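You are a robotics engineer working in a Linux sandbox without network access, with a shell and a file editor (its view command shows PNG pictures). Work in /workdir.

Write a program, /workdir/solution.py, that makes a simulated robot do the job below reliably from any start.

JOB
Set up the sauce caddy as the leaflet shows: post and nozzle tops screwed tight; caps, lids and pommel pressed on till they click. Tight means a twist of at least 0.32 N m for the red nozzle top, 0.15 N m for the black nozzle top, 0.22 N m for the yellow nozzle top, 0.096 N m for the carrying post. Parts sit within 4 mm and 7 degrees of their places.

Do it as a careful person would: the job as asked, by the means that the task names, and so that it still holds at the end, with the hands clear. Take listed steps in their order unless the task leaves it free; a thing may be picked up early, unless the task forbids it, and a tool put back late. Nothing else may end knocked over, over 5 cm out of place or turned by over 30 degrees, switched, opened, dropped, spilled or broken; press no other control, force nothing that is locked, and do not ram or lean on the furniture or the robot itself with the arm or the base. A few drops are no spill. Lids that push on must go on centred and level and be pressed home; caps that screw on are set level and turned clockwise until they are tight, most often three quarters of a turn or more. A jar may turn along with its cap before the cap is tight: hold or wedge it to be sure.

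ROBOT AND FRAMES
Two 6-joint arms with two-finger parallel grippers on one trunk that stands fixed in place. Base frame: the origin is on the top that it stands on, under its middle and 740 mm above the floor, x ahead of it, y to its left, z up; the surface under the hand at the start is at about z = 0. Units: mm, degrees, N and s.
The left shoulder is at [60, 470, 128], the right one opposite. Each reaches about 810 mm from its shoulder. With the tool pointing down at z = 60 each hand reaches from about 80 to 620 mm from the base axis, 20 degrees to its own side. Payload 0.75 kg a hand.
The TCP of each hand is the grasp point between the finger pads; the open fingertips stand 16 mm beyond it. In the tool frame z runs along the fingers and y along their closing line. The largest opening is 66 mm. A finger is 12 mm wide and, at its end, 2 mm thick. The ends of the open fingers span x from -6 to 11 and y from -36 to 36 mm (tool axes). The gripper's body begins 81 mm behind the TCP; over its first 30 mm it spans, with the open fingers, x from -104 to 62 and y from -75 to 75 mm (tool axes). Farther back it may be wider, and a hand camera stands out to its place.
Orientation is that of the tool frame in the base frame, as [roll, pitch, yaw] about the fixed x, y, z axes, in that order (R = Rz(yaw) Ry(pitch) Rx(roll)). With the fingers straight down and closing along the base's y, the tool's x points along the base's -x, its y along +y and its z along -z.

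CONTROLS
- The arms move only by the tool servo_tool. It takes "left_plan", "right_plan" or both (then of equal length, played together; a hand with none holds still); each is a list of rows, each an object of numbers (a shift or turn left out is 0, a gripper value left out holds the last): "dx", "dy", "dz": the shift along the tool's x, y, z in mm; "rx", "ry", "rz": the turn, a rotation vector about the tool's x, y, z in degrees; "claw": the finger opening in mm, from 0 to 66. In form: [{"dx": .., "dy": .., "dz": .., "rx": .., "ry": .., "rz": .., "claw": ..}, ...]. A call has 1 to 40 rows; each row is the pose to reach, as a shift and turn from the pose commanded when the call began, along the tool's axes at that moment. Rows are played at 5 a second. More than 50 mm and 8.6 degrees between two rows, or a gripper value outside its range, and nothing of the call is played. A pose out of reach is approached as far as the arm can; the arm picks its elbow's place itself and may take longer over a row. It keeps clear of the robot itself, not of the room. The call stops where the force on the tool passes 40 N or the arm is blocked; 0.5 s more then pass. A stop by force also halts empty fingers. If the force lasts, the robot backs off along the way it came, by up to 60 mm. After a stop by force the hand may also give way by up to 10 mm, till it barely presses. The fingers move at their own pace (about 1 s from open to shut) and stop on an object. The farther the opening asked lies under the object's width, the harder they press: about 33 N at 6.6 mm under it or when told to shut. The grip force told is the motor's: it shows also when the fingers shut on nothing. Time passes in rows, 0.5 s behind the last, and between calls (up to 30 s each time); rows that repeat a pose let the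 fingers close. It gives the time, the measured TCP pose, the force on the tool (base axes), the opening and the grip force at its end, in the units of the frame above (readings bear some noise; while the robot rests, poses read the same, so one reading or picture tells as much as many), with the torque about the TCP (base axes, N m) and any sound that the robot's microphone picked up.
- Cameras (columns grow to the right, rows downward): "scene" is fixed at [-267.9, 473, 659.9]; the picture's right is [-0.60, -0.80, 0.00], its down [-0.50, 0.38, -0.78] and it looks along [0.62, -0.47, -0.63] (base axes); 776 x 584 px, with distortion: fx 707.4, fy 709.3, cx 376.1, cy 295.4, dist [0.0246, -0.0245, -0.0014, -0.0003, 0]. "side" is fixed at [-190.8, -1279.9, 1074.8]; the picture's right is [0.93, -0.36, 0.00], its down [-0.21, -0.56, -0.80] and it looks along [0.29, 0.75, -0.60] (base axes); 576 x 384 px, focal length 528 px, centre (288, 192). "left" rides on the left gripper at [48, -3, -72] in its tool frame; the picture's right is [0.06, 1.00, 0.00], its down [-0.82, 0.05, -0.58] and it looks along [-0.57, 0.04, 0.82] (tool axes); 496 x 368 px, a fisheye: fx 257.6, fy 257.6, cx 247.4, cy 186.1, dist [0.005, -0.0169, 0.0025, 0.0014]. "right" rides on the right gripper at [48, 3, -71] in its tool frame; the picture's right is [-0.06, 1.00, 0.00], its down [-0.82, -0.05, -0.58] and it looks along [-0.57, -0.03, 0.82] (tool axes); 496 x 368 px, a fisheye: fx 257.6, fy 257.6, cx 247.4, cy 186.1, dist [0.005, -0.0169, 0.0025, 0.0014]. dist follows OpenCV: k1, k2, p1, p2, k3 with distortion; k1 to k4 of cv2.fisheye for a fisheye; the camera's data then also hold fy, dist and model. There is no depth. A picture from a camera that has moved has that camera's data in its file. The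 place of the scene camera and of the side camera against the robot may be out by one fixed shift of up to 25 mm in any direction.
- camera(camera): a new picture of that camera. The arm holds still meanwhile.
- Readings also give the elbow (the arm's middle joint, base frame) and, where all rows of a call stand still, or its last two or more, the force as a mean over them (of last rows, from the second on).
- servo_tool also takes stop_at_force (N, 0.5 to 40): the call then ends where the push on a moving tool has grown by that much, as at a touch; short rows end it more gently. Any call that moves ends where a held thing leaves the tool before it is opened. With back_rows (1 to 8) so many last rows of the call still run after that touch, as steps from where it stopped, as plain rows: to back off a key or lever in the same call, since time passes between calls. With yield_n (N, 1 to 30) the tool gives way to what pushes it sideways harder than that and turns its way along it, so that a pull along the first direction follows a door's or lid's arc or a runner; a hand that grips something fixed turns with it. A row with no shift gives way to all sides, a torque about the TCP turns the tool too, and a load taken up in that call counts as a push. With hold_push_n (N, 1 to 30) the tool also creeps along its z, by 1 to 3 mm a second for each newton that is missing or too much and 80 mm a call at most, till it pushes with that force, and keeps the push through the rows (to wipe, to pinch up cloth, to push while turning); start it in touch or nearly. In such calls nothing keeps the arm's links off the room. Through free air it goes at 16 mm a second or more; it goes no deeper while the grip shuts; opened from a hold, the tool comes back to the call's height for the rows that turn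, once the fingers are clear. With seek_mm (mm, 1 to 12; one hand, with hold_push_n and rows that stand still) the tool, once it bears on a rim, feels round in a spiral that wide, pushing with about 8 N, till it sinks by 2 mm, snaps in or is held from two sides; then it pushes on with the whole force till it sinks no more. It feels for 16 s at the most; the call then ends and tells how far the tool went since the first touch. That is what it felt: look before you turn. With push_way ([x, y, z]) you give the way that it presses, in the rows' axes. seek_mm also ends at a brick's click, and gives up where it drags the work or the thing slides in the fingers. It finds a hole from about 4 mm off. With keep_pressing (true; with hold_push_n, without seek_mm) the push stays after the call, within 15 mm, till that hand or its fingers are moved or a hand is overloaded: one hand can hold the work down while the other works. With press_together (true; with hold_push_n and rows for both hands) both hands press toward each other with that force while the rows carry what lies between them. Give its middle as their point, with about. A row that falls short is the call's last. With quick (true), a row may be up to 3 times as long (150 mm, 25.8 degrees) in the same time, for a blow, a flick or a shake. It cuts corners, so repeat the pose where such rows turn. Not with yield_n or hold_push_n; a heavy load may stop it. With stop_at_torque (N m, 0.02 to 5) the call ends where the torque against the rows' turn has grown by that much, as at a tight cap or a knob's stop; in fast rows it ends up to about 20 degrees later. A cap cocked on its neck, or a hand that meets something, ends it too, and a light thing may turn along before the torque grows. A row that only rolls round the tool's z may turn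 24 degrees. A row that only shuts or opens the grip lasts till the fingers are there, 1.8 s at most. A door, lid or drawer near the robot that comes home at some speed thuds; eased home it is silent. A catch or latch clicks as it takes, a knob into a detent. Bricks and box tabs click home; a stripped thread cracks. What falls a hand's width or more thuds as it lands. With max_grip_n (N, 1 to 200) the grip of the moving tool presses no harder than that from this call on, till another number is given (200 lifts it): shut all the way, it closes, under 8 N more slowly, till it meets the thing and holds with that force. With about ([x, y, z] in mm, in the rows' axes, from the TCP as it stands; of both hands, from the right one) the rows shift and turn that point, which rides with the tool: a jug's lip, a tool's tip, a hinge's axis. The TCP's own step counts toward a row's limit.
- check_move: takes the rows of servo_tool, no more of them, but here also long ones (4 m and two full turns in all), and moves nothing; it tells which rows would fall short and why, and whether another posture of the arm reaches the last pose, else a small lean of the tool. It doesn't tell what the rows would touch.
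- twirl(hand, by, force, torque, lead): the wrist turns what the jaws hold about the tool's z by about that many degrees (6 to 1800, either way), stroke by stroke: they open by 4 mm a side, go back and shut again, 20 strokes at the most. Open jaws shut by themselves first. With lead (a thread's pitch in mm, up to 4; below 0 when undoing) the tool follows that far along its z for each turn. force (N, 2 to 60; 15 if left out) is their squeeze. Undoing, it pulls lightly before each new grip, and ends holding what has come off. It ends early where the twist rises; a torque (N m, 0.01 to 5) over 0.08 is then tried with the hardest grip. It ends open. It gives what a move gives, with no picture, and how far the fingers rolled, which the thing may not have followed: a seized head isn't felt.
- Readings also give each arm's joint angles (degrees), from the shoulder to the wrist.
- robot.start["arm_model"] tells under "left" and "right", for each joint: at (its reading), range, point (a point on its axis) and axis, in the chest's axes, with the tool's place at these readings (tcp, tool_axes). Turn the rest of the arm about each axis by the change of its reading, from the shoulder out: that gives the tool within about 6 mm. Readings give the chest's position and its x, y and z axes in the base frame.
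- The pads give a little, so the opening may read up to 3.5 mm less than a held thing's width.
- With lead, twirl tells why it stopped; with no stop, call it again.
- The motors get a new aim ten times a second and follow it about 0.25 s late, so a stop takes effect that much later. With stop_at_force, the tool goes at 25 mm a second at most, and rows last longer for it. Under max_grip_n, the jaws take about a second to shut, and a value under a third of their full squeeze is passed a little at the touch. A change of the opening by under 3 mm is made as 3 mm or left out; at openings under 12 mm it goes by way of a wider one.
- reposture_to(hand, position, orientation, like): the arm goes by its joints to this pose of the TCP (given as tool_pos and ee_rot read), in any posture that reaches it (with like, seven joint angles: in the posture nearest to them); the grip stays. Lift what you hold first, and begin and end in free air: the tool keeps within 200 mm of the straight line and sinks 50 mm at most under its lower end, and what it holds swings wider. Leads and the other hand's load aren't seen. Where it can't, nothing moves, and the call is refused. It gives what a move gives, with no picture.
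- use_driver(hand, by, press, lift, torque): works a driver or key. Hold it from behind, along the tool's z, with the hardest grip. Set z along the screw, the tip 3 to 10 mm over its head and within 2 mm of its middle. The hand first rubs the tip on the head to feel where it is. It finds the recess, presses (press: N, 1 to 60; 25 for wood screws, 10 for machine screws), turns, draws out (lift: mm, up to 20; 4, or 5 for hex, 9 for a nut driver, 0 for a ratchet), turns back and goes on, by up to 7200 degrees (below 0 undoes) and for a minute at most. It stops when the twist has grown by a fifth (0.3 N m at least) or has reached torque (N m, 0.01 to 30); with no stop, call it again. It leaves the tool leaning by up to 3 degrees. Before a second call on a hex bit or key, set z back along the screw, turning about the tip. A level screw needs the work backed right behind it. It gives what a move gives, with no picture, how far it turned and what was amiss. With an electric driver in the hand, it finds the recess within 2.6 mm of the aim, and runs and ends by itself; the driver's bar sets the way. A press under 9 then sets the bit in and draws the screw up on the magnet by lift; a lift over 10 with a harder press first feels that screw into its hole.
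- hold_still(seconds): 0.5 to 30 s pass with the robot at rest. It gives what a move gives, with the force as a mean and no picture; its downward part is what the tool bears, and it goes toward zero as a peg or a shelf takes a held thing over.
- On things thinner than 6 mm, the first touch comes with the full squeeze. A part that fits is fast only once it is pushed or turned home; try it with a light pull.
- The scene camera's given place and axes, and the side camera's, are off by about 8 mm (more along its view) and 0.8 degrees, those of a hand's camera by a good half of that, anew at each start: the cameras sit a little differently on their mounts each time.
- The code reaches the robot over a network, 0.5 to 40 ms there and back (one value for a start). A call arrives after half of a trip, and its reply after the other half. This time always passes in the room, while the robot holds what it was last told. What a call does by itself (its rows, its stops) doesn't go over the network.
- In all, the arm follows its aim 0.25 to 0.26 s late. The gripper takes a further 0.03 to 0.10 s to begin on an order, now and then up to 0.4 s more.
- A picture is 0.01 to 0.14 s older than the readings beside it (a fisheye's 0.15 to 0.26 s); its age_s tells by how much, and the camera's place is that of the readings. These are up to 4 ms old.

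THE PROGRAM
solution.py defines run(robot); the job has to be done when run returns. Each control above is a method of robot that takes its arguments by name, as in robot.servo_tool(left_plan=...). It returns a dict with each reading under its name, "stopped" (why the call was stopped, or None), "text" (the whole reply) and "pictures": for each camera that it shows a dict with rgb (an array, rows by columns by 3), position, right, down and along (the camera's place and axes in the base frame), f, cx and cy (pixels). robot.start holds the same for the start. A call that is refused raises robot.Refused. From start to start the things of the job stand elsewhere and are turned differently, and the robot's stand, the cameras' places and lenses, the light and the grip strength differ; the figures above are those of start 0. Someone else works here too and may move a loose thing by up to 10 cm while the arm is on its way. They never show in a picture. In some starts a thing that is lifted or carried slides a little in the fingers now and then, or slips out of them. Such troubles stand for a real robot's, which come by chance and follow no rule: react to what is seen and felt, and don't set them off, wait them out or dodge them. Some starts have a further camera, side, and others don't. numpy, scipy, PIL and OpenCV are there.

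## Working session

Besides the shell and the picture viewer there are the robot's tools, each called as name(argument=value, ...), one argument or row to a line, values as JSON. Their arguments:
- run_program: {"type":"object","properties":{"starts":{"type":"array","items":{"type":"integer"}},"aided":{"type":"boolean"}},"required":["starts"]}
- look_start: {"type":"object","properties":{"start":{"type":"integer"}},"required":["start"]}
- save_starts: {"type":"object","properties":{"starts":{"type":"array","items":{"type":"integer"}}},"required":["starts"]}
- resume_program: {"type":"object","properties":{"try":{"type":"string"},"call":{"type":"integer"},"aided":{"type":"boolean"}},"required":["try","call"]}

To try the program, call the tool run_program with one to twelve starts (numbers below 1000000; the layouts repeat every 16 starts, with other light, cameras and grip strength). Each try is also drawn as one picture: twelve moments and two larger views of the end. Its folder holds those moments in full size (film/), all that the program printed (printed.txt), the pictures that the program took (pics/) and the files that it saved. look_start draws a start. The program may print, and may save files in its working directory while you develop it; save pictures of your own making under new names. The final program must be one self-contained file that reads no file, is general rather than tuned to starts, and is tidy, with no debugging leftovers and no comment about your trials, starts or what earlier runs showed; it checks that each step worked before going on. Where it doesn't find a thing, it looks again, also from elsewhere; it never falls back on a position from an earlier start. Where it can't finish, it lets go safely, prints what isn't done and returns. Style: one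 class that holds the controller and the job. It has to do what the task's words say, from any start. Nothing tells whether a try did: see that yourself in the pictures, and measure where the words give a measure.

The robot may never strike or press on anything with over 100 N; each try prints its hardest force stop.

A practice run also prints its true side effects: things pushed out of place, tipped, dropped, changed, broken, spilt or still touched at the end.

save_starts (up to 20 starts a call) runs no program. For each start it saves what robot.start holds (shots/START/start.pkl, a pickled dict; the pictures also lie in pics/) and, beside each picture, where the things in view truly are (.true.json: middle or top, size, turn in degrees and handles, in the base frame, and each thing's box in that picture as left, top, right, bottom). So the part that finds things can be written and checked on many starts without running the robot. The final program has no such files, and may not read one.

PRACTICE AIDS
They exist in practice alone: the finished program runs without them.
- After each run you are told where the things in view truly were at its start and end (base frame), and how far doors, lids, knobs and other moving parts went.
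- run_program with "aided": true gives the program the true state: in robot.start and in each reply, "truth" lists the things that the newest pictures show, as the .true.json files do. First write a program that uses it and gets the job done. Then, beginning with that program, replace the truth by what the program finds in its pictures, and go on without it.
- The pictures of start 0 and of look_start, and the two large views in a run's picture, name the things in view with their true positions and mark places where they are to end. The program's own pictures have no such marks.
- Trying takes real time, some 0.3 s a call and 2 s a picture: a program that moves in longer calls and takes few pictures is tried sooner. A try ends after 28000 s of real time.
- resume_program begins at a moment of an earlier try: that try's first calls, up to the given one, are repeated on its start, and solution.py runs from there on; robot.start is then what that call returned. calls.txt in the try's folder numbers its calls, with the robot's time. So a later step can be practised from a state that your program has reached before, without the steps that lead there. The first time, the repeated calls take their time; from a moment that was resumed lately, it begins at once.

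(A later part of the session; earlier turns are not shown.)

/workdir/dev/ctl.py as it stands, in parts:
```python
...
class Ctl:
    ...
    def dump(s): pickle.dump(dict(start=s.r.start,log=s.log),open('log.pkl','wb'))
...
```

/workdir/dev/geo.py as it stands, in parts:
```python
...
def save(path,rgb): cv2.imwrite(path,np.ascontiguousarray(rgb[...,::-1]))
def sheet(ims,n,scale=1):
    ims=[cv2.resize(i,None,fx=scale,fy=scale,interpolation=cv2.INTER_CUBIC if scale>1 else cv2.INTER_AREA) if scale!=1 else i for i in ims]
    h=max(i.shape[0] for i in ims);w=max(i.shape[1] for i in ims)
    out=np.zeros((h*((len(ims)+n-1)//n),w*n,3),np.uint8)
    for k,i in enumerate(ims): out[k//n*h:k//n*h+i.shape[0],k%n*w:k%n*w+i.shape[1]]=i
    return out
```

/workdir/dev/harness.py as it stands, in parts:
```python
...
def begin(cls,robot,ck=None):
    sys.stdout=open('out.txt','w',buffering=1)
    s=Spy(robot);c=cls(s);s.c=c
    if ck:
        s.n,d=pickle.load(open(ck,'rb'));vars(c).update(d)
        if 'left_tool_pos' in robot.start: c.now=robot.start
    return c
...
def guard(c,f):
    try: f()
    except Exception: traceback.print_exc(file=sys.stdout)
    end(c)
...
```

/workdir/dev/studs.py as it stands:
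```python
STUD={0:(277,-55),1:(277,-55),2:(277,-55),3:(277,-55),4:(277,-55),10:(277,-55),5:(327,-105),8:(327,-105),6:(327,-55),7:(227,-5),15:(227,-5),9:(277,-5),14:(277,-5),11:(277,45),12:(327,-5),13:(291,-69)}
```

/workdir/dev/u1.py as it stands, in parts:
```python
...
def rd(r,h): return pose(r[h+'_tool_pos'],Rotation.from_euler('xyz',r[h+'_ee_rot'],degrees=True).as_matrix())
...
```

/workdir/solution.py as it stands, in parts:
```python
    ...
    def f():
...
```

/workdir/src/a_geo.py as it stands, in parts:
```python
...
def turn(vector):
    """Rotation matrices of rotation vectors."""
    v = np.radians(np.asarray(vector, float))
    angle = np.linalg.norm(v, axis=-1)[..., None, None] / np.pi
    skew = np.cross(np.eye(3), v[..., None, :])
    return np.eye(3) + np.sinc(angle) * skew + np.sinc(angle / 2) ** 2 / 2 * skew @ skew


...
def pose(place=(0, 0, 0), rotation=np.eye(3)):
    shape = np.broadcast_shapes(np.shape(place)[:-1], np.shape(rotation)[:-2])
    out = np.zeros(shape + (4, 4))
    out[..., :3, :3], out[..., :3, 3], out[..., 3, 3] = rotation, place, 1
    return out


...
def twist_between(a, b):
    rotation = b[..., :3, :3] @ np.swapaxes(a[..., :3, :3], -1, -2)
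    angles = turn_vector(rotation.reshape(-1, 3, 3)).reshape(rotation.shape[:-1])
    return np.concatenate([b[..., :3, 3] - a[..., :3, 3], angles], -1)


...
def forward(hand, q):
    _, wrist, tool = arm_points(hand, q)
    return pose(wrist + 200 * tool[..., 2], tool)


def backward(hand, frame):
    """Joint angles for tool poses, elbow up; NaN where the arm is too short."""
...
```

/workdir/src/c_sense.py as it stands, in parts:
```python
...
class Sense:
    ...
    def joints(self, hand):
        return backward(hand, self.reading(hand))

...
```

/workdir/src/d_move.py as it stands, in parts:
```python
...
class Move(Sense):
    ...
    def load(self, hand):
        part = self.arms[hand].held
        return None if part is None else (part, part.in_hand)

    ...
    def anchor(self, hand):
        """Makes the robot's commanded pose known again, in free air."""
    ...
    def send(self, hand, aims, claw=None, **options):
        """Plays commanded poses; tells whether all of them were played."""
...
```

View /workdir/runs/010_start4/film.png

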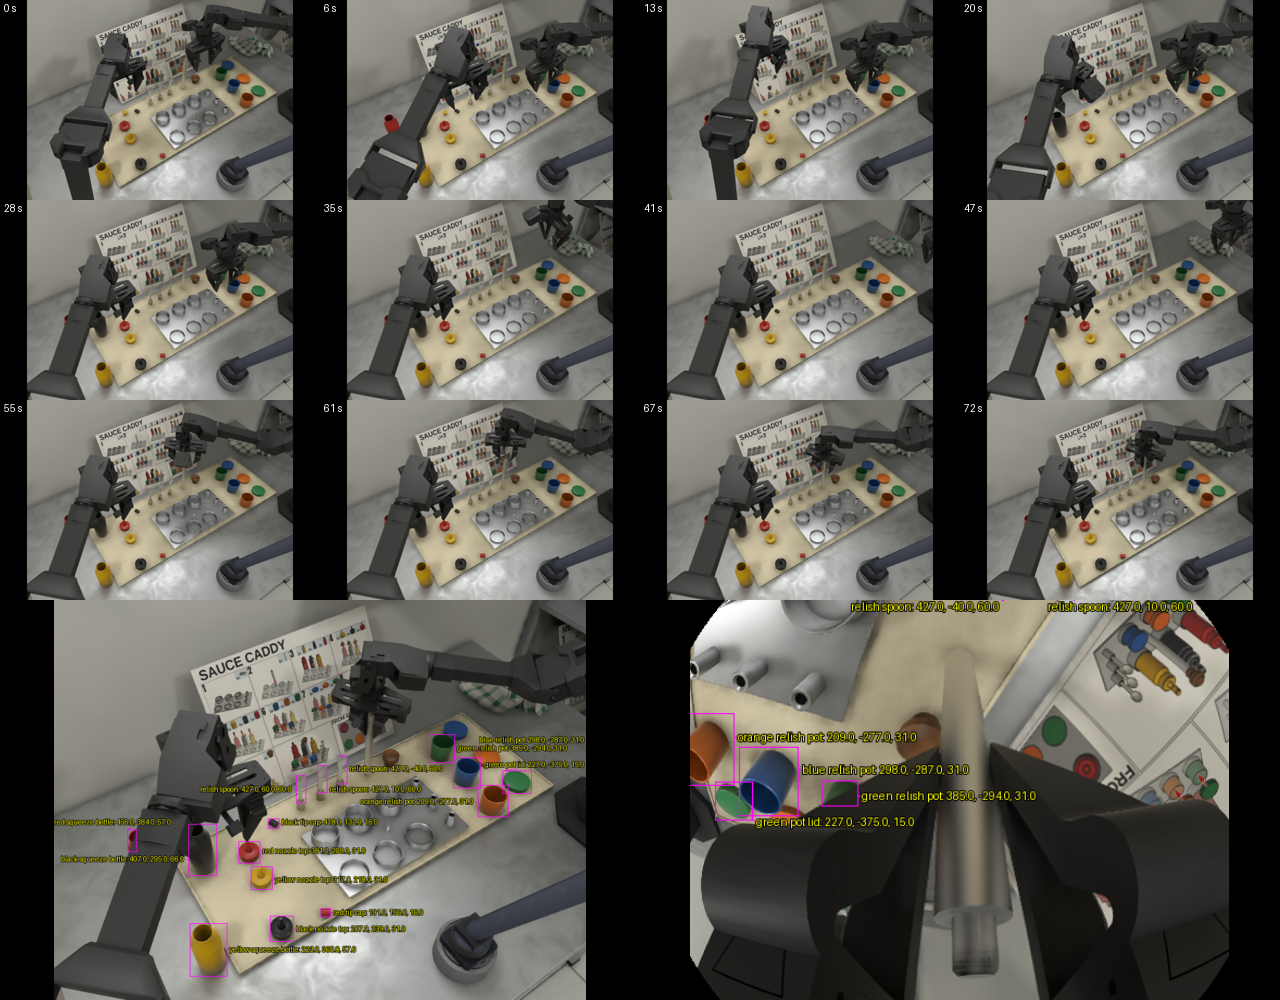

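```bash
cd /workdir/dev; cat > v1.py <<'E'
from u1 import *
from PIL import Image
import sys
def pics(run,names,k=1.3,cols=3):
    ims=[cv2.resize(np.array(Image.open(f).convert('RGB')),None,fx=k,fy=k,interpolation=cv2.INTER_CUBIC) for f in names]
    save('../tmp/a.png',sheet(ims,cols))
if __name__=='__main__':
    run=sys.argv[1];fs=sorted(glob.glob(f'../runs/{run}/pics/*.png'));fs=[f for f in fs if '/000_' not in f]
    a,b=int(sys.argv[2]),int(sys.argv[3]) if len(sys.argv)>3 else None
    fs=fs[a:b];print([f.split('/')[-1] for f in fs]);pics(run,fs,1.3 if len(fs)>4 else 1.6,3 if len(fs)>4 else 2)
E
python v1.py 010_start4 -4; cat > v2.py <<'E'
from u1 import *
D=pickle.load(open(f'../runs/{sys.argv[1]}/log.pkl','rb'));h=sys.argv[2];n0=int(sys.argv[3])
np.set_printoptions(precision=2)
aim=rd(D['start'],h)
for e in D['log']:
    if e['name']=='reposture_to' and e['k']['hand']==h: aim=pose(e['k']['position'],Rotation.from_euler('xyz',e['k']['orientation'],degrees=True).as_matrix())
    if e['name']=='servo_tool' and h+'_plan' in e['k']:
        r=e['k'][h+'_plan'][-1];aim=aim@pose([r['dx'],r['dy'],r['dz']],turn([r['rx'],r['ry'],r['rz']]))
        if e['n']>=n0:
            qa,q=backward(h,aim),backward(h,rd(e['r'],h));print(e['n'],len(e['k'][h+'_plan']),'aim',qa,'q',q,'lead',qa-q,rd(e['r'],h)[:3,3],e['r']['clock'])
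E
python v2.py 010_start4 right 20
```

```text
['038_right.png', '042_right.png', '051_right.png', '054_right.png']
20 6 aim [ 41.25 -28.27 105.76 -10.27  92.81  41.73] q [ 41.16 -27.76 106.16 -10.13  92.89  41.76] lead [ 0.09 -0.51 -0.39 -0.14 -0.08 -0.03] [ 261.2 -340.8  286.9] 31.9
22 14 aim [ 47.95   4.42  69.5   -1.75 105.77 -25.7 ] q [ 47.71   4.03  71.3   -1.98 104.99 -25.51] lead [ 0.23  0.39 -1.8   0.23  0.78 -0.19] [ 313.6 -201.1  299.2] 35.3
24 16 aim [  26.88  -19.28   94.93   -1.83  103.89 -136.43] q [  27.28  -18.35   94.86   -1.98  104.1  -136.07] lead [-0.4  -0.92  0.07  0.15 -0.21 -0.36] [ 286.7 -360.6  301.6] 39.2
26 7 aim [ 67.83 -34.23 105.97  -1.76 108.57 -95.46] q [ 66.86 -33.84 106.05  -1.66 108.43 -96.44] lead [ 0.97 -0.38 -0.08 -0.1   0.14  0.99] [ 130.2 -319.7  302.1] 41.2
28 27 aim [ 44.36 -19.87  98.19  -1.81 101.11  46.35] q [ 44.18 -19.66  98.87  -1.79 101.17  45.75] lead [ 0.18 -0.21 -0.68 -0.01 -0.06  0.59] [ 242.5 -301.2  286.8] 47.2
29 26 aim [ 52.76  37.94  38.45 -14.48 104.22 -83.51] q [ 53.02  37.9   40.16 -14.35 103.71 -83.22] lead [-0.26  0.03 -1.71 -0.12  0.51 -0.29] [409.7 -85.7 196.2] 55.0
31 28 aim [ 49.79  39.86  34.63 -14.27 108.27  91.13] q [ 50.06  40.41  35.71 -14.26 107.86  91.04] lead [-0.27 -0.55 -1.07 -0.01  0.41  0.1 ] [ 427.1 -104.7  196. ] 61.2
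32 5 aim [ 49.49  40.02  34.17 -14.25 108.68 107.95] q [ 49.58  40.84  34.38 -14.03 108.81 107.8 ] lead [-0.08 -0.82 -0.22 -0.22 -0.13  0.15] [ 429.4 -107.1  198.5] 62.8
34 3 aim [ 49.92  34.6   47.01 -13.48  98.92 109.72] q [ 49.78  36.87  46.71 -13.27  99.24 109.53] lead [ 0.14 -2.27  0.3  -0.21 -0.32  0.19] [ 427.4 -105.8  171.3] 64.0
35 3 aim [ 49.84  34.35  52.32 -14.14  94.18 110.79] q [ 49.85  36.54  51.52 -13.76  94.65 110.36] lead [-0.   -2.19  0.8  -0.37 -0.46  0.43] [ 429.4 -105.7  149.7] 65.1
36 2 aim [ 49.4   36.15  55.65 -13.46  91.24 111.6 ] q [ 49.57  36.53  55.47 -13.59  91.44 111.41] lead [-0.17 -0.38  0.18  0.13 -0.2   0.19] [ 429.4 -108.9  129.1] 66.0
37 1 aim [ 49.83  36.27  54.16 -13.37  92.02 110.99] q [ 49.66  36.78  55.24 -13.45  91.75 111.22] lead [ 0.17 -0.5  -1.08  0.09  0.27 -0.23] [ 428.3 -108.2  128. ] 66.8
38 1 aim [ 49.86  34.47  53.74 -13.41  91.99 110.93] q [ 49.68  35.97  55.16 -13.38  91.71 110.95] lead [ 0.18 -1.5  -1.42 -0.03  0.29 -0.02] [ 428.2 -107.6  135.6] 67.5
39 1 aim [ 49.88  36.83  53.42 -13.92  92.   111.51] q [ 49.67  36.74  54.88 -13.55  91.9  111.33] lead [ 0.22  0.09 -1.47 -0.36  0.1   0.18] [ 429.  -107.8  130.2] 68.2
40 1 aim [ 49.91  35.06  53.35 -13.46  91.33 110.98] q [ 49.78  36.77  54.46 -13.44  91.46 111.17] lead [ 0.13 -1.71 -1.1  -0.02 -0.14 -0.19] [ 429.9 -104.5  131.9] 69.1
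42 2 aim [ 49.91  35.06  53.35 -13.46  91.33 110.98] q [ 49.8   36.6   54.47 -13.3   91.42 110.97] lead [ 0.11 -1.54 -1.12 -0.16 -0.09  0.01] [ 429.5 -104.   133.3] 70.5
43 3 aim [ 49.86  36.93  49.47 -13.69  96.69 110.07] q [ 49.82  37.27  50.36 -13.61  96.65 110.05] lead [ 0.04 -0.34 -0.89 -0.09  0.05  0.02] [ 427.1 -107.7  149.2] 71.7
```

View /workdir/tmp/a.png

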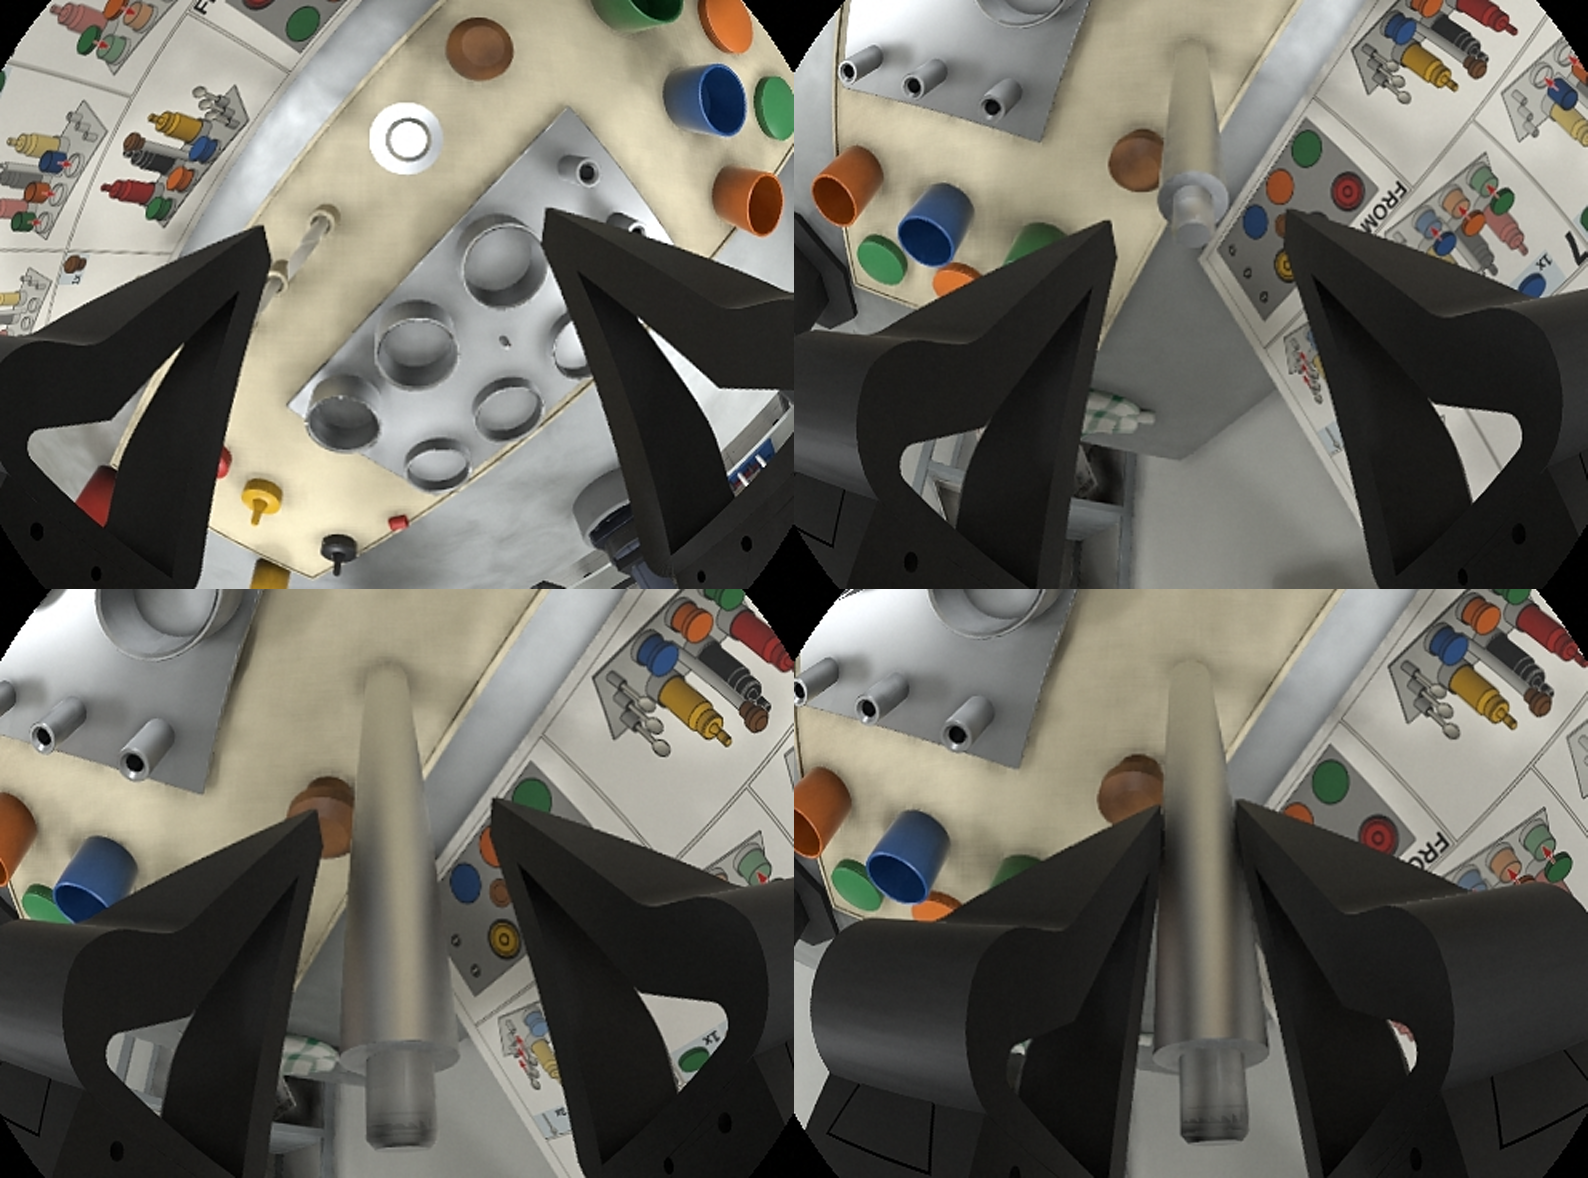

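```bash
cd /workdir
cat > solution.py <<'E'
import sys; sys.path[:0]=['/workdir/src','/workdir/dev']
from e_job import *
from harness import *
def run(robot):
    c=begin(Job,robot)
    def f():
        h='left';c.anchor(h)
        T=pose([290,90,230],DOWN);q=backward(h,T);c.send(h,[T,T])
        out=[]
        def go(tag,qs,**k):
            c.send(h,[forward(h,x) for x in qs],**k);out.append((tag,qs[-1].copy(),c.joints(h),c.now[h+'_force']+c.now[h+'_moment'],c.now['clock']))
        s=np.array([1,1,-1,1,1,1.])
        for tag,step,n,rows in (('a',.1,25,1),('b',.3,20,1),('c',1,8,1),('d',.3,20,4),('e',.03,25,1)):
            q=backward(h,T)-s*4;go('-',[q-s*2.5]*2);go('-',[q]*2)
            for i in range(n):
                q0=q;q=q+s*step;go(tag,list(np.linspace(q0,q,rows+1)[1:]))
            for i in range(3): go('0',[q])
        pickle.dump(out,open('id.pkl','wb'))
    guard(c,f)
E
```

```text
(no output)
```

run_program(
  starts=[4],
)

```text
start 4: the program ran to its end; ended at 108 s after 125 calls; force stops 0; side effects: none; picture: runs/011_start4/film.png
truly, at the start (base frame, mm): red squeeze bottle middle [456.0, 384.0, 57.0], turned 64.0 degrees; black squeeze bottle middle [407.0, 295.0, 66.0], turned -90.0 degrees; yellow squeeze bottle middle [223.0, 368.0, 57.0], turned 129.0 degrees; green relish pot middle [385.0, -294.0, 31.0], turned 19.0 degrees; relish spoon middle [427.0, 60.0, 60.0], turned -90.0 degrees; orange relish pot middle [209.0, -277.0, 31.0], turned 119.0 degrees; relish spoon middle [427.0, 10.0, 60.0], turned -90.0 degrees; blue relish pot middle [298.0, -287.0, 31.0], turned 21.0 degrees; relish spoon middle [427.0, -40.0, 60.0], turned -90.0 degrees; red nozzle top middle [381.0, 209.0, 31.0], turned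 64.0 degrees; red tip cap middle [193.0, 155.0, 16.0], turned 167.0 degrees; black nozzle top middle [207.0, 239.0, 31.0], turned -56.0 degrees; black tip cap middle [419.0, 130.0, 16.0], turned 92.0 degrees; yellow nozzle top middle [317.0, 218.0, 31.0], turned -90.0 degrees; yellow tip cap middle [438.0, 176.0, 16.0], turned 1.0 degrees; green pot lid middle [227.0, -375.0, 15.0], turned -90.0 degrees
truly, at the end (base frame, mm): red squeeze bottle middle [456.0, 384.0, 57.0], turned 64.0 degrees; black squeeze bottle middle [407.0, 295.0, 66.0], turned -90.0 degrees; yellow squeeze bottle middle [223.0, 368.0, 57.0], turned 129.0 degrees; green relish pot middle [385.0, -294.0, 31.0], turned 19.0 degrees; relish spoon middle [427.0, 60.0, 60.0], turned -90.0 degrees; orange relish pot middle [209.0, -277.0, 31.0], turned 119.0 degrees; relish spoon middle [427.0, 10.0, 60.0], turned -90.0 degrees; blue relish pot middle [298.0, -287.0, 31.0], turned 21.0 degrees; relish spoon middle [427.0, -40.0, 60.0], turned -90.0 degrees; red nozzle top middle [381.0, 209.0, 31.0], turned 64.0 degrees; red tip cap middle [193.0, 155.0, 16.0], turned 167.0 degrees; black nozzle top middle [207.0, 239.0, 31.0], turned -56.0 degrees; black tip cap middle [419.0, 130.0, 16.0], turned 92.0 degrees; yellow nozzle top middle [317.0, 218.0, 31.0], turned -90.0 degrees; yellow tip cap middle [438.0, 176.0, 16.0], turned 1.0 degrees; green pot lid middle [227.0, -375.0, 15.0], turned -90.0 degrees
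```

```bash
cd /workdir/dev; cat plot.py; cat > v3.py <<'E'
from u1 import *
np.set_printoptions(precision=2)
o=pickle.load(open(f'../runs/{sys.argv[1]}/id.pkl','rb'));h='left'
for tag,qa,q,F,t in o:
    print(tag,(qa-q),twist_between(forward(h,q),forward(h,qa)).round(1)[:3],np.round(F[:3],0))
E
python v3.py 011_start4
```

```text
import numpy as np,cv2
def plot(series,w=760,h=150,title='',lim=None):
    im=np.full((h,w,3),255,np.uint8);a=np.concatenate([np.asarray(s,float) for s in series]);lo,hi=lim or (a.min(),a.max());hi+=1e-6
    Y=lambda v:int(h-6-(v-lo)/(hi-lo)*(h-12))
    st=10**np.floor(np.log10((hi-lo)/1.5))
    for g in np.arange(np.ceil(lo/st),hi/st)*st: cv2.line(im,(0,Y(g)),(w,Y(g)),(220,220,220));cv2.putText(im,'%g'%round(g,3),(0,Y(g)),0,.3,(90,90,90))
    for s,c in zip(series,[(0,0,0),(255,0,0),(0,150,0),(0,0,255),(200,120,0),(160,0,160)]):
        P=np.array([[20+i*(w-25)//max(1,len(s)-1),Y(v)] for i,v in enumerate(s)],np.int32);cv2.polylines(im,[P],False,c,1,cv2.LINE_AA)
        for p in P: cv2.circle(im,tuple(map(int,p)),1,c,-1)
    cv2.putText(im,title,(w//2,10),0,.4,(0,0,0));return im
- [ 0.09 -2.89  1.99 -0.35 -1.27 -0.08] [-3.9  5.9 11.7] [ 10. -14.   7.]
- [-0.19 -1.03 -0.12  0.29 -0.08  0.09] [-0.5  1.4  8.5] [-6.  8. -6.]
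a [-0.06 -0.92 -0.23  0.26  0.04  0.02] [-1.1  0.7  8.2] [-4.  6. -2.]
a [ 0.02 -0.86 -0.27  0.37  0.1  -0.1 ] [-1.9  0.1  8. ] [-0.  2.  0.]
a [ 0.1  -0.81 -0.27 -0.05  0.03 -0.05] [-0.9  0.3  7.7] [-4.  5. -4.]
a [ 0.2  -0.66 -0.43 -0.01  0.22  0.06] [-1.6 -0.3  7.3] [-4.  7. -3.]
a [ 0.17 -0.51 -0.62  0.02  0.29  0.02] [-1.2 -0.7  7.2] [-6.  9. -6.]
a [ 0.15 -0.5  -0.6   0.12  0.35 -0.  ] [-1.5 -0.6  7. ] [-4.  8. -5.]
a [ 0.2  -0.5  -0.53  0.15 -0.04  0.05] [-1.2 -1.8  6.6] [-7. 11. -7.]
a [ 0.22 -0.43 -0.6   0.25  0.06  0.17] [-1.7 -2.1  6.5] [-8. 11. -7.]
a [ 0.   -0.39 -0.65  0.36  0.16 -0.05] [-0.7 -1.2  6.4] [-5.  8. -4.]
a [-0.06 -0.5  -0.55  0.33 -0.08 -0.21] [-0.  -1.2  6.7] [-7. 12. -7.]
a [-0.   -0.43 -0.58  0.43 -0.02 -0.16] [-0.7 -1.7  6.4] [-7. 11. -6.]
a [ 0.02 -0.33 -0.65  0.54  0.04 -0.13] [-1.  -2.1  5.9] [0. 3. 0.]
a [ 0.08 -0.27 -0.69  0.05  0.09 -0.01] [ 0.  -1.5  5.7] [-5.  8. -4.]
a [ 0.21 -0.23 -0.87  0.04  0.13  0.01] [-0.5 -2.4  6.4] [-8. 11. -7.]
a [ 0.24 -0.13 -0.96  0.14  0.23  0.05] [-1.  -2.9  6.1] [-5.  7. -4.]
a [ 0.13 -0.2  -0.96  0.14  0.2   0.02] [-0.2 -2.3  6.6] [-7. 10. -5.]
a [ 0.2  -0.2  -1.11  0.21  0.31  0.19] [-0.9 -2.8  7.4] [-6. 12. -6.]
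a [ 0.03 -0.14 -1.16  0.31  0.39  0.22] [-0.1 -2.3  7.1] [-6. 10. -6.]
a [-0.06 -0.26 -1.09  0.33  0.13  0.12] [ 0.7 -2.3  7.7] [-7. 12. -6.]
a [-0.13 -0.42 -0.79  0.43  0.08  0.16] [ 0.3 -1.3  7.4] [-8. 13. -7.]
a [-0.17 -0.3  -0.96  0.45  0.17  0.11] [ 0.7 -1.6  7.3] [-6. 10. -7.]
a [-0.06 -0.27 -0.86  0.18  0.15  0.2 ] [ 0.7 -1.4  6.7] [-2.  6. -4.]
a [ 0.01 -0.38 -0.64  0.23 -0.15  0.27] [ 0.2 -1.9  6.3] [-8. 12. -8.]
a [ 0.16 -0.57 -0.31  0.24 -0.24  0.42] [-1.4 -1.7  6. ] [-7. 12. -8.]
a [ 0.17 -0.59 -0.32  0.4  -0.2   0.43] [-1.9 -2.   6.2] [-6. 12. -7.]
0 [ 0.09 -0.51 -0.42  0.34 -0.09  0.35] [-1.2 -1.6  6.2] [-3.  6. -4.]
0 [ 0.08 -0.53 -0.4   0.34 -0.1   0.34] [-1.2 -1.5  6.2] [-3.  6. -3.]
0 [ 0.08 -0.53 -0.4   0.34 -0.1   0.34] [-1.2 -1.5  6.2] [-3.  6. -2.]
- [ 0.   -2.17  0.65 -0.12 -0.47 -0.13] [-2.5  3.8 13.2] [ 10. -14.   6.]
- [ 0.05 -0.6  -0.47  0.18  0.01  0.12] [-0.7 -0.7  7.1] [-8. 11. -8.]
b [ 0.17 -0.72 -0.31  0.36 -0.08  0.24] [-2.1 -1.4  7.1] [-8. 11. -7.]
b [ 0.36 -0.55 -0.4   0.06 -0.05  0.41] [-2.2 -2.   6.4] [-7. 12. -8.]
b [ 0.23 -0.6  -0.47  0.3  -0.07  0.28] [-2.  -2.   7.1] [-7. 11. -7.]
b [ 0.35 -0.42 -0.77 -0.01  0.16  0.35] [-1.6 -2.3  7.3] [-7. 11. -6.]
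b [ 0.23 -0.26 -0.88  0.22  0.34  0.23] [-1.6 -2.3  6.6] [-7. 10. -5.]
b [ 0.1  -0.31 -0.89  0.37  0.2   0.09] [-0.9 -2.3  7. ] [-6.  9. -7.]
b [ 0.24 -0.09 -1.11  0.14  0.39  0.2 ] [-1.  -2.8  6.5] [-6. 11. -6.]
b [ 0.16 -0.1  -1.16  0.36  0.32  0.11] [-0.9 -3.1  6.8] [-7. 12. -6.]
b [-0.01 -0.38 -0.82  0.21  0.15  0.02] [ 0.1 -1.4  7.2] [-8. 12. -7.]
b [ 0.07 -0.15 -0.98  0.29  0.35 -0.02] [-0.5 -2.   6.3] [-3.  7. -2.]
b [ 0.04 -0.02 -1.24  0.39  0.52 -0.06] [-0.5 -2.5  6.6] [-5.  9. -5.]
b [ 0.24  0.02 -1.43  0.14  0.52  0.09] [-0.7 -3.3  7.3] [-7. 10. -6.]
b [ 0.12 -0.14 -1.12  0.28  0.33 -0.05] [-0.6 -2.6  6.9] [-7. 14. -7.]
b [ 0.31  0.02 -1.26  0.05  0.53  0.1 ] [-1.2 -3.   6.4] [-6. 11. -7.]
b [ 0.17 -0.14 -1.26  0.24  0.58  0.35] [-1.1 -2.4  7.6] [-8. 13. -7.]
b [ 0.35 -0.11 -1.15  0.02  0.43  0.29] [-1.5 -2.9  6.8] [-6. 13. -7.]
b [ 0.14 -0.01 -1.19  0.28  0.32  0.07] [-0.6 -3.1  6.2] [-7. 14. -6.]
b [ 0.01 -0.12 -1.1   0.4   0.32 -0.07] [-0.3 -2.4  6.6] [-7. 12. -7.]
b [ 0.18  0.02 -1.33  0.21  0.56  0.04] [-0.8 -2.8  6.7] [-4.  8. -3.]
b [-0.02 -0.34 -0.95  0.38  0.23 -0.06] [-0.3 -1.9  7.6] [-7. 14. -7.]
0 [-0.02 -0.37 -0.9   0.38  0.2  -0.06] [-0.3 -1.8  7.5] [-7. 12. -6.]
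0 [-0.03 -0.39 -0.87  0.38  0.18 -0.07] [-0.3 -1.7  7.5] [-7. 12. -6.]
0 [-0.03 -0.42 -0.8   0.38  0.15 -0.07] [-0.4 -1.6  7.4] [-6. 11. -6.]
- [ 0.28 -2.45  1.45 -0.24 -1.16  0.2 ] [-4.1  3.1 11.2] [ 11. -14.   6.]
- [ 0.16 -0.93  0.45  0.14 -0.69  0.58] [-1.8 -0.4  4.8] [-8. 11. -7.]
c [-0.04 -0.58 -0.14  0.34 -0.24  0.32] [-0.6 -0.6  5.2] [-8. 11. -6.]
c [-0.1  -0.73  0.04  0.29 -0.42  0.2 ] [-0.2 -0.1  5.4] [-6. 12. -9.]
c [-0.06 -0.53 -0.46  0.33 -0.24  0.16] [ 0.1 -1.4  6.5] [-8. 12. -7.]
c [-0.06 -0.08 -1.14  0.26  0.2   0.07] [ 0.9 -2.4  6.5] [-7. 12. -7.]
c [ 0.08 -0.19 -1.13  0.14  0.42  0.21] [-0.2 -1.9  7.3] [-7. 13. -6.]
c [ 0.05 -0.15 -1.22  0.17  0.28  0.09] [ 0.3 -2.6  7.4] [-6. 14. -7.]
c [ 0.08 -0.18 -1.09  0.18  0.22  0.42] [-0.1 -2.5  6.9] [-8. 13. -8.]
c [ 0.13 -0.2  -1.    0.13  0.25  0.34] [-0.5 -2.2  6.6] [-7. 14. -8.]
0 [ 0.11 -0.24 -0.94  0.13  0.23  0.33] [-0.5 -2.   6.6] [-7. 14. -7.]
0 [ 0.11 -0.25 -0.91  0.13  0.21  0.33] [-0.5 -2.   6.5] [-6. 13. -6.]
0 [ 0.12 -0.28 -0.84  0.13  0.17  0.33] [-0.6 -1.9  6.4] [-7. 12. -6.]
- [ 0.16 -1.8   0.1  -0.11 -0.14  0.  ] [-2.7  2.1 13.3] [ 10. -13.   6.]
- [ 0.13 -0.64 -0.4   0.28 -0.17  0.31] [-1.3 -1.6  7. ] [-8. 12. -7.]
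d [ 0.17 -0.43 -0.54 -0.06 -0.06  0.23] [-0.3 -1.5  6.3] [-7. 10. -6.]
d [ 0.13 -0.06 -0.93  0.2   0.31  0.09] [-0.5 -2.3  5.4] [-3.  6. -3.]
d [ 0.14 -0.07 -0.93  0.33 -0.01  0.09] [-0.3 -3.4  5.5] [-7. 12. -6.]
d [ 0.1  -0.22 -0.88  0.    0.06  0.01] [ 0.5 -2.1  6.4] [-6. 10. -6.]
d [ 0.07  0.03 -1.2   0.32  0.41 -0.12] [-0.2 -2.8  6.1] [-4.  6. -2.]
d [-0.04 -0.14 -1.09  0.45  0.29 -0.14] [-0.  -2.4  6.8] [-8. 13. -7.]
d [ 0.04 -0.01 -1.14  0.15  0.34 -0.1 ] [ 0.5 -2.3  6.1] [-8. 13. -7.]
d [ 0.05 -0.05 -1.14  0.36  0.24 -0.09] [-0.1 -2.9  6.3] [-5. 10. -4.]
d [-0.04 -0.11 -1.07 -0.01  0.1   0.07] [ 1.7 -2.   6.4] [-4.  6. -2.]
d [ 0.17 -0.26 -1.05  0.22  0.25  0.17] [-0.8 -2.6  7.5] [-8. 13. -7.]
d [ 0.01 -0.08 -1.29  0.46  0.32  0.01] [-0.1 -3.1  7.3] [-7. 12. -7.]
d [ 0.15 -0.24 -0.88  0.16  0.    0.  ] [-0.3 -2.7  6.4] [-7. 12. -7.]
d [-0.07 -0.35 -0.88  0.3   0.08 -0.13] [ 0.5 -1.7  7.3] [-7. 14. -8.]
d [ 0.05 -0.26 -0.94  0.12  0.18  0.15] [ 0.2 -1.9  6.9] [-4.  8. -4.]
d [ 0.05 -0.13 -0.98  0.34  0.11  0.15] [-0.2 -2.8  6. ] [-6. 10. -4.]
d [ 0.1  -0.05 -1.28  0.11  0.33  0.05] [ 0.3 -2.8  7. ] [-6. 12. -6.]
d [ 0.05 -0.07 -1.17  0.37  0.42  0.09] [-0.5 -2.5  6.6] [-7. 13. -6.]
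d [ 0.1  -0.12 -0.97  0.15  0.04  0.09] [ 0.2 -2.8  5.9] [-6. 12. -7.]
d [ 0.12 -0.11 -1.01  0.27  0.06 -0.01] [-0.3 -3.2  6. ] [-6. 14. -7.]
d [ 0.13  0.01 -1.15  0.06  0.23 -0.05] [ 0.2 -2.9  5.8] [-7. 13. -8.]
0 [ 0.14 -0.02 -1.08  0.06  0.19 -0.05] [ 0.1 -2.8  5.7] [-6. 12. -7.]
0 [ 0.13 -0.05 -1.03  0.06  0.16 -0.05] [ 0.1 -2.7  5.6] [-6. 12. -7.]
0 [ 0.12 -0.07 -0.97  0.06  0.13 -0.06] [ 0.1 -2.6  5.5] [-7. 12. -6.]
- [ 0.   -2.14  1.19 -0.14 -1.18 -0.06] [-1.9  3.1 10.2] [ 10. -14.   6.]
- [-0.12 -0.57 -0.06  0.12 -0.35  0.19] [0.5 0.1 4.7] [-8. 11. -7.]
e [-0.09 -0.62  0.04  0.15 -0.37  0.12] [0.1 0.1 4.6] [-4.  3. -2.]
e [-0.06 -0.59  0.01  0.18 -0.34  0.15] [-0.1 -0.1  4.5] [ 2. -4.  2.]
e [ 0.02 -0.59 -0.01  0.16 -0.22  0.13] [-0.8 -0.1  4.6] [ 3. -3.  5.]
e [ 0.01 -0.52 -0.3   0.24 -0.04  0.21] [-0.7 -0.6  5.6] [ 5. -8.  7.]
e [ 0.08 -0.53 -0.3   0.2  -0.06  0.17] [-1.  -0.8  5.7] [ 4. -6.  6.]
e [ 0.13 -0.41 -0.76  0.2   0.16  0.2 ] [-0.8 -1.7  7.1] [ 6. -8.  6.]
e [ 0.08 -0.41 -0.75  0.23  0.19  0.14] [-0.7 -1.5  7.1] [ 4. -7.  6.]
e [ 0.1  -0.37 -0.82  0.26  0.24  0.16] [-0.8 -1.7  7.2] [ 5. -6.  5.]
e [ 0.01 -0.36 -0.87  0.3   0.31  0.08] [-0.5 -1.3  7.4] [ 5. -6.  5.]
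e [ 0.03 -0.32 -0.94  0.33  0.36  0.09] [-0.6 -1.6  7.4] [ 3. -6.  5.]
e [ 0.04 -0.32 -0.94  0.23  0.05  0.1 ] [ 0.2 -2.3  7.4] [-1.  3. -2.]
e [ 0.05 -0.29 -0.96  0.26  0.07  0.11] [ 0.1 -2.4  7.3] [-1.  1.  0.]
e [ 0.08 -0.26 -0.99  0.29  0.1   0.14] [-0.2 -2.7  7.3] [-1.  1. -0.]
e [ 0.   -0.22 -1.05  0.27  0.23  0.06] [ 0.3 -2.1  7.3] [-5.  8. -3.]
e [ 0.02 -0.21 -1.03  0.3   0.23  0.08] [ 0.  -2.2  7.1] [-2.  5. -2.]
e [ 0.05 -0.18 -1.06  0.33  0.26  0.11] [-0.2 -2.4  7. ] [-3.  6. -2.]
e [-0.   -0.15 -1.06  0.39  0.39  0.06] [-0.3 -2.   6.7] [ 2. -3.  3.]
e [-0.01 -0.12 -1.11  0.36  0.52  0.05] [-0.3 -1.7  6.7] [ 2. -1.  2.]
e [ 0.01 -0.1  -1.14  0.31  0.5   0.06] [-0.1 -1.8  6.8] [-1.  0. -0.]
e [-0.04 -0.03 -1.25  0.34  0.56  0.01] [ 0.2 -1.9  6.8] [-1.  1.  0.]
e [-0.03 -0.04 -1.22  0.35  0.43  0.01] [ 0.4 -2.2  6.7] [-3.  4. -2.]
e [-0.07 -0.02 -1.24  0.38  0.46 -0.02] [ 0.5 -2.1  6.6] [-1.  1. -0.]
e [-0.04  0.02 -1.29  0.41  0.51  0.01] [ 0.3 -2.4  6.6] [ 0.  1. -0.]
e [-0.09  0.06 -1.4   0.45  0.59 -0.04] [ 0.5 -2.3  6.9] [ 2. -3.  3.]
e [-0.07  0.1  -1.44  0.48  0.63 -0.03] [ 0.4 -2.5  6.8] [-3.  6. -2.]
0 [-0.1   0.04 -1.36  0.53  0.52 -0.05] [ 0.4 -2.5  6.8] [-3.  6. -3.]
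0 [-0.11  0.03 -1.35  0.53  0.51 -0.07] [ 0.5 -2.4  6.8] [-4.  6. -2.]
0 [-0.11  0.03 -1.35  0.53  0.51 -0.07] [ 0.5 -2.4  6.8] [-3.  5. -2.]
```

```bash
cd /workdir; cat > solution.py <<'E'
import sys; sys.path[:0]=['/workdir/src','/workdir/dev']
from e_job import *
from harness import *
def run(robot):
    c=begin(Job,robot)
    def f():
        h='left';c.anchor(h)
        T=pose([290,90,230],DOWN);q=backward(h,T);c.send(h,[T,T])
        out=[]
        def go(tag,qs,**k):
            c.send(h,[forward(h,x) for x in qs],**k);out.append((tag,qs[-1].copy(),c.joints(h),c.now[h+'_force']+c.now[h+'_moment'],c.now['clock']))
        s=np.array([1,1,-1,1,1,1.]);q=backward(h,T)
        for tag,rows,rest in (('A',1,0),('B',1,6),('C',10,0),('D',25,0)):
            for i in range(6):
                go('-',list(np.linspace(q,q-4*s,rows+1)[1:])+[q-4*s]*rest);go(tag,list(np.linspace(q-4*s,q,rows+1)[1:])+[q]*rest)
        for i in range(60): go('t',[q+s*.004*(i%2)])
        for i in range(15): go('u',[q+s*.004*(j%2) for j in range(10)])
        pickle.dump(out,open('id.pkl','wb'))
    guard(c,f)
E
```

```text
(no output)
```

run_program(
  starts=[4],
)

```text
start 4: the program ran to its end; ended at 213 s after 125 calls; force stops 0; side effects: none; picture: runs/012_start4/film.png
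truly, at the start (base frame, mm): red squeeze bottle middle [456.0, 384.0, 57.0], turned 64.0 degrees; black squeeze bottle middle [407.0, 295.0, 66.0], turned -90.0 degrees; yellow squeeze bottle middle [223.0, 368.0, 57.0], turned 129.0 degrees; green relish pot middle [385.0, -294.0, 31.0], turned 19.0 degrees; relish spoon middle [427.0, 60.0, 60.0], turned -90.0 degrees; orange relish pot middle [209.0, -277.0, 31.0], turned 119.0 degrees; relish spoon middle [427.0, 10.0, 60.0], turned -90.0 degrees; blue relish pot middle [298.0, -287.0, 31.0], turned 21.0 degrees; relish spoon middle [427.0, -40.0, 60.0], turned -90.0 degrees; red nozzle top middle [381.0, 209.0, 31.0], turned 64.0 degrees; red tip cap middle [193.0, 155.0, 16.0], turned 167.0 degrees; black nozzle top middle [207.0, 239.0, 31.0], turned -56.0 degrees; black tip cap middle [419.0, 130.0, 16.0], turned 92.0 degrees; yellow nozzle top middle [317.0, 218.0, 31.0], turned -90.0 degrees; yellow tip cap middle [438.0, 176.0, 16.0], turned 1.0 degrees; green pot lid middle [227.0, -375.0, 15.0], turned -90.0 degrees
truly, at the end (base frame, mm): red squeeze bottle middle [456.0, 384.0, 57.0], turned 64.0 degrees; black squeeze bottle middle [407.0, 295.0, 66.0], turned -90.0 degrees; yellow squeeze bottle middle [223.0, 368.0, 57.0], turned 129.0 degrees; green relish pot middle [385.0, -294.0, 31.0], turned 19.0 degrees; relish spoon middle [427.0, 60.0, 60.0], turned -90.0 degrees; orange relish pot middle [209.0, -277.0, 31.0], turned 119.0 degrees; relish spoon middle [427.0, 10.0, 60.0], turned -90.0 degrees; blue relish pot middle [298.0, -287.0, 31.0], turned 21.0 degrees; relish spoon middle [427.0, -40.0, 60.0], turned -90.0 degrees; red nozzle top middle [381.0, 209.0, 31.0], turned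 64.0 degrees; red tip cap middle [193.0, 155.0, 16.0], turned 167.0 degrees; black nozzle top middle [207.0, 239.0, 31.0], turned -56.0 degrees; black tip cap middle [419.0, 130.0, 16.0], turned 92.0 degrees; yellow nozzle top middle [317.0, 218.0, 31.0], turned -90.0 degrees; yellow tip cap middle [438.0, 176.0, 16.0], turned 1.0 degrees; green pot lid middle [227.0, -375.0, 15.0], turned -90.0 degrees
```

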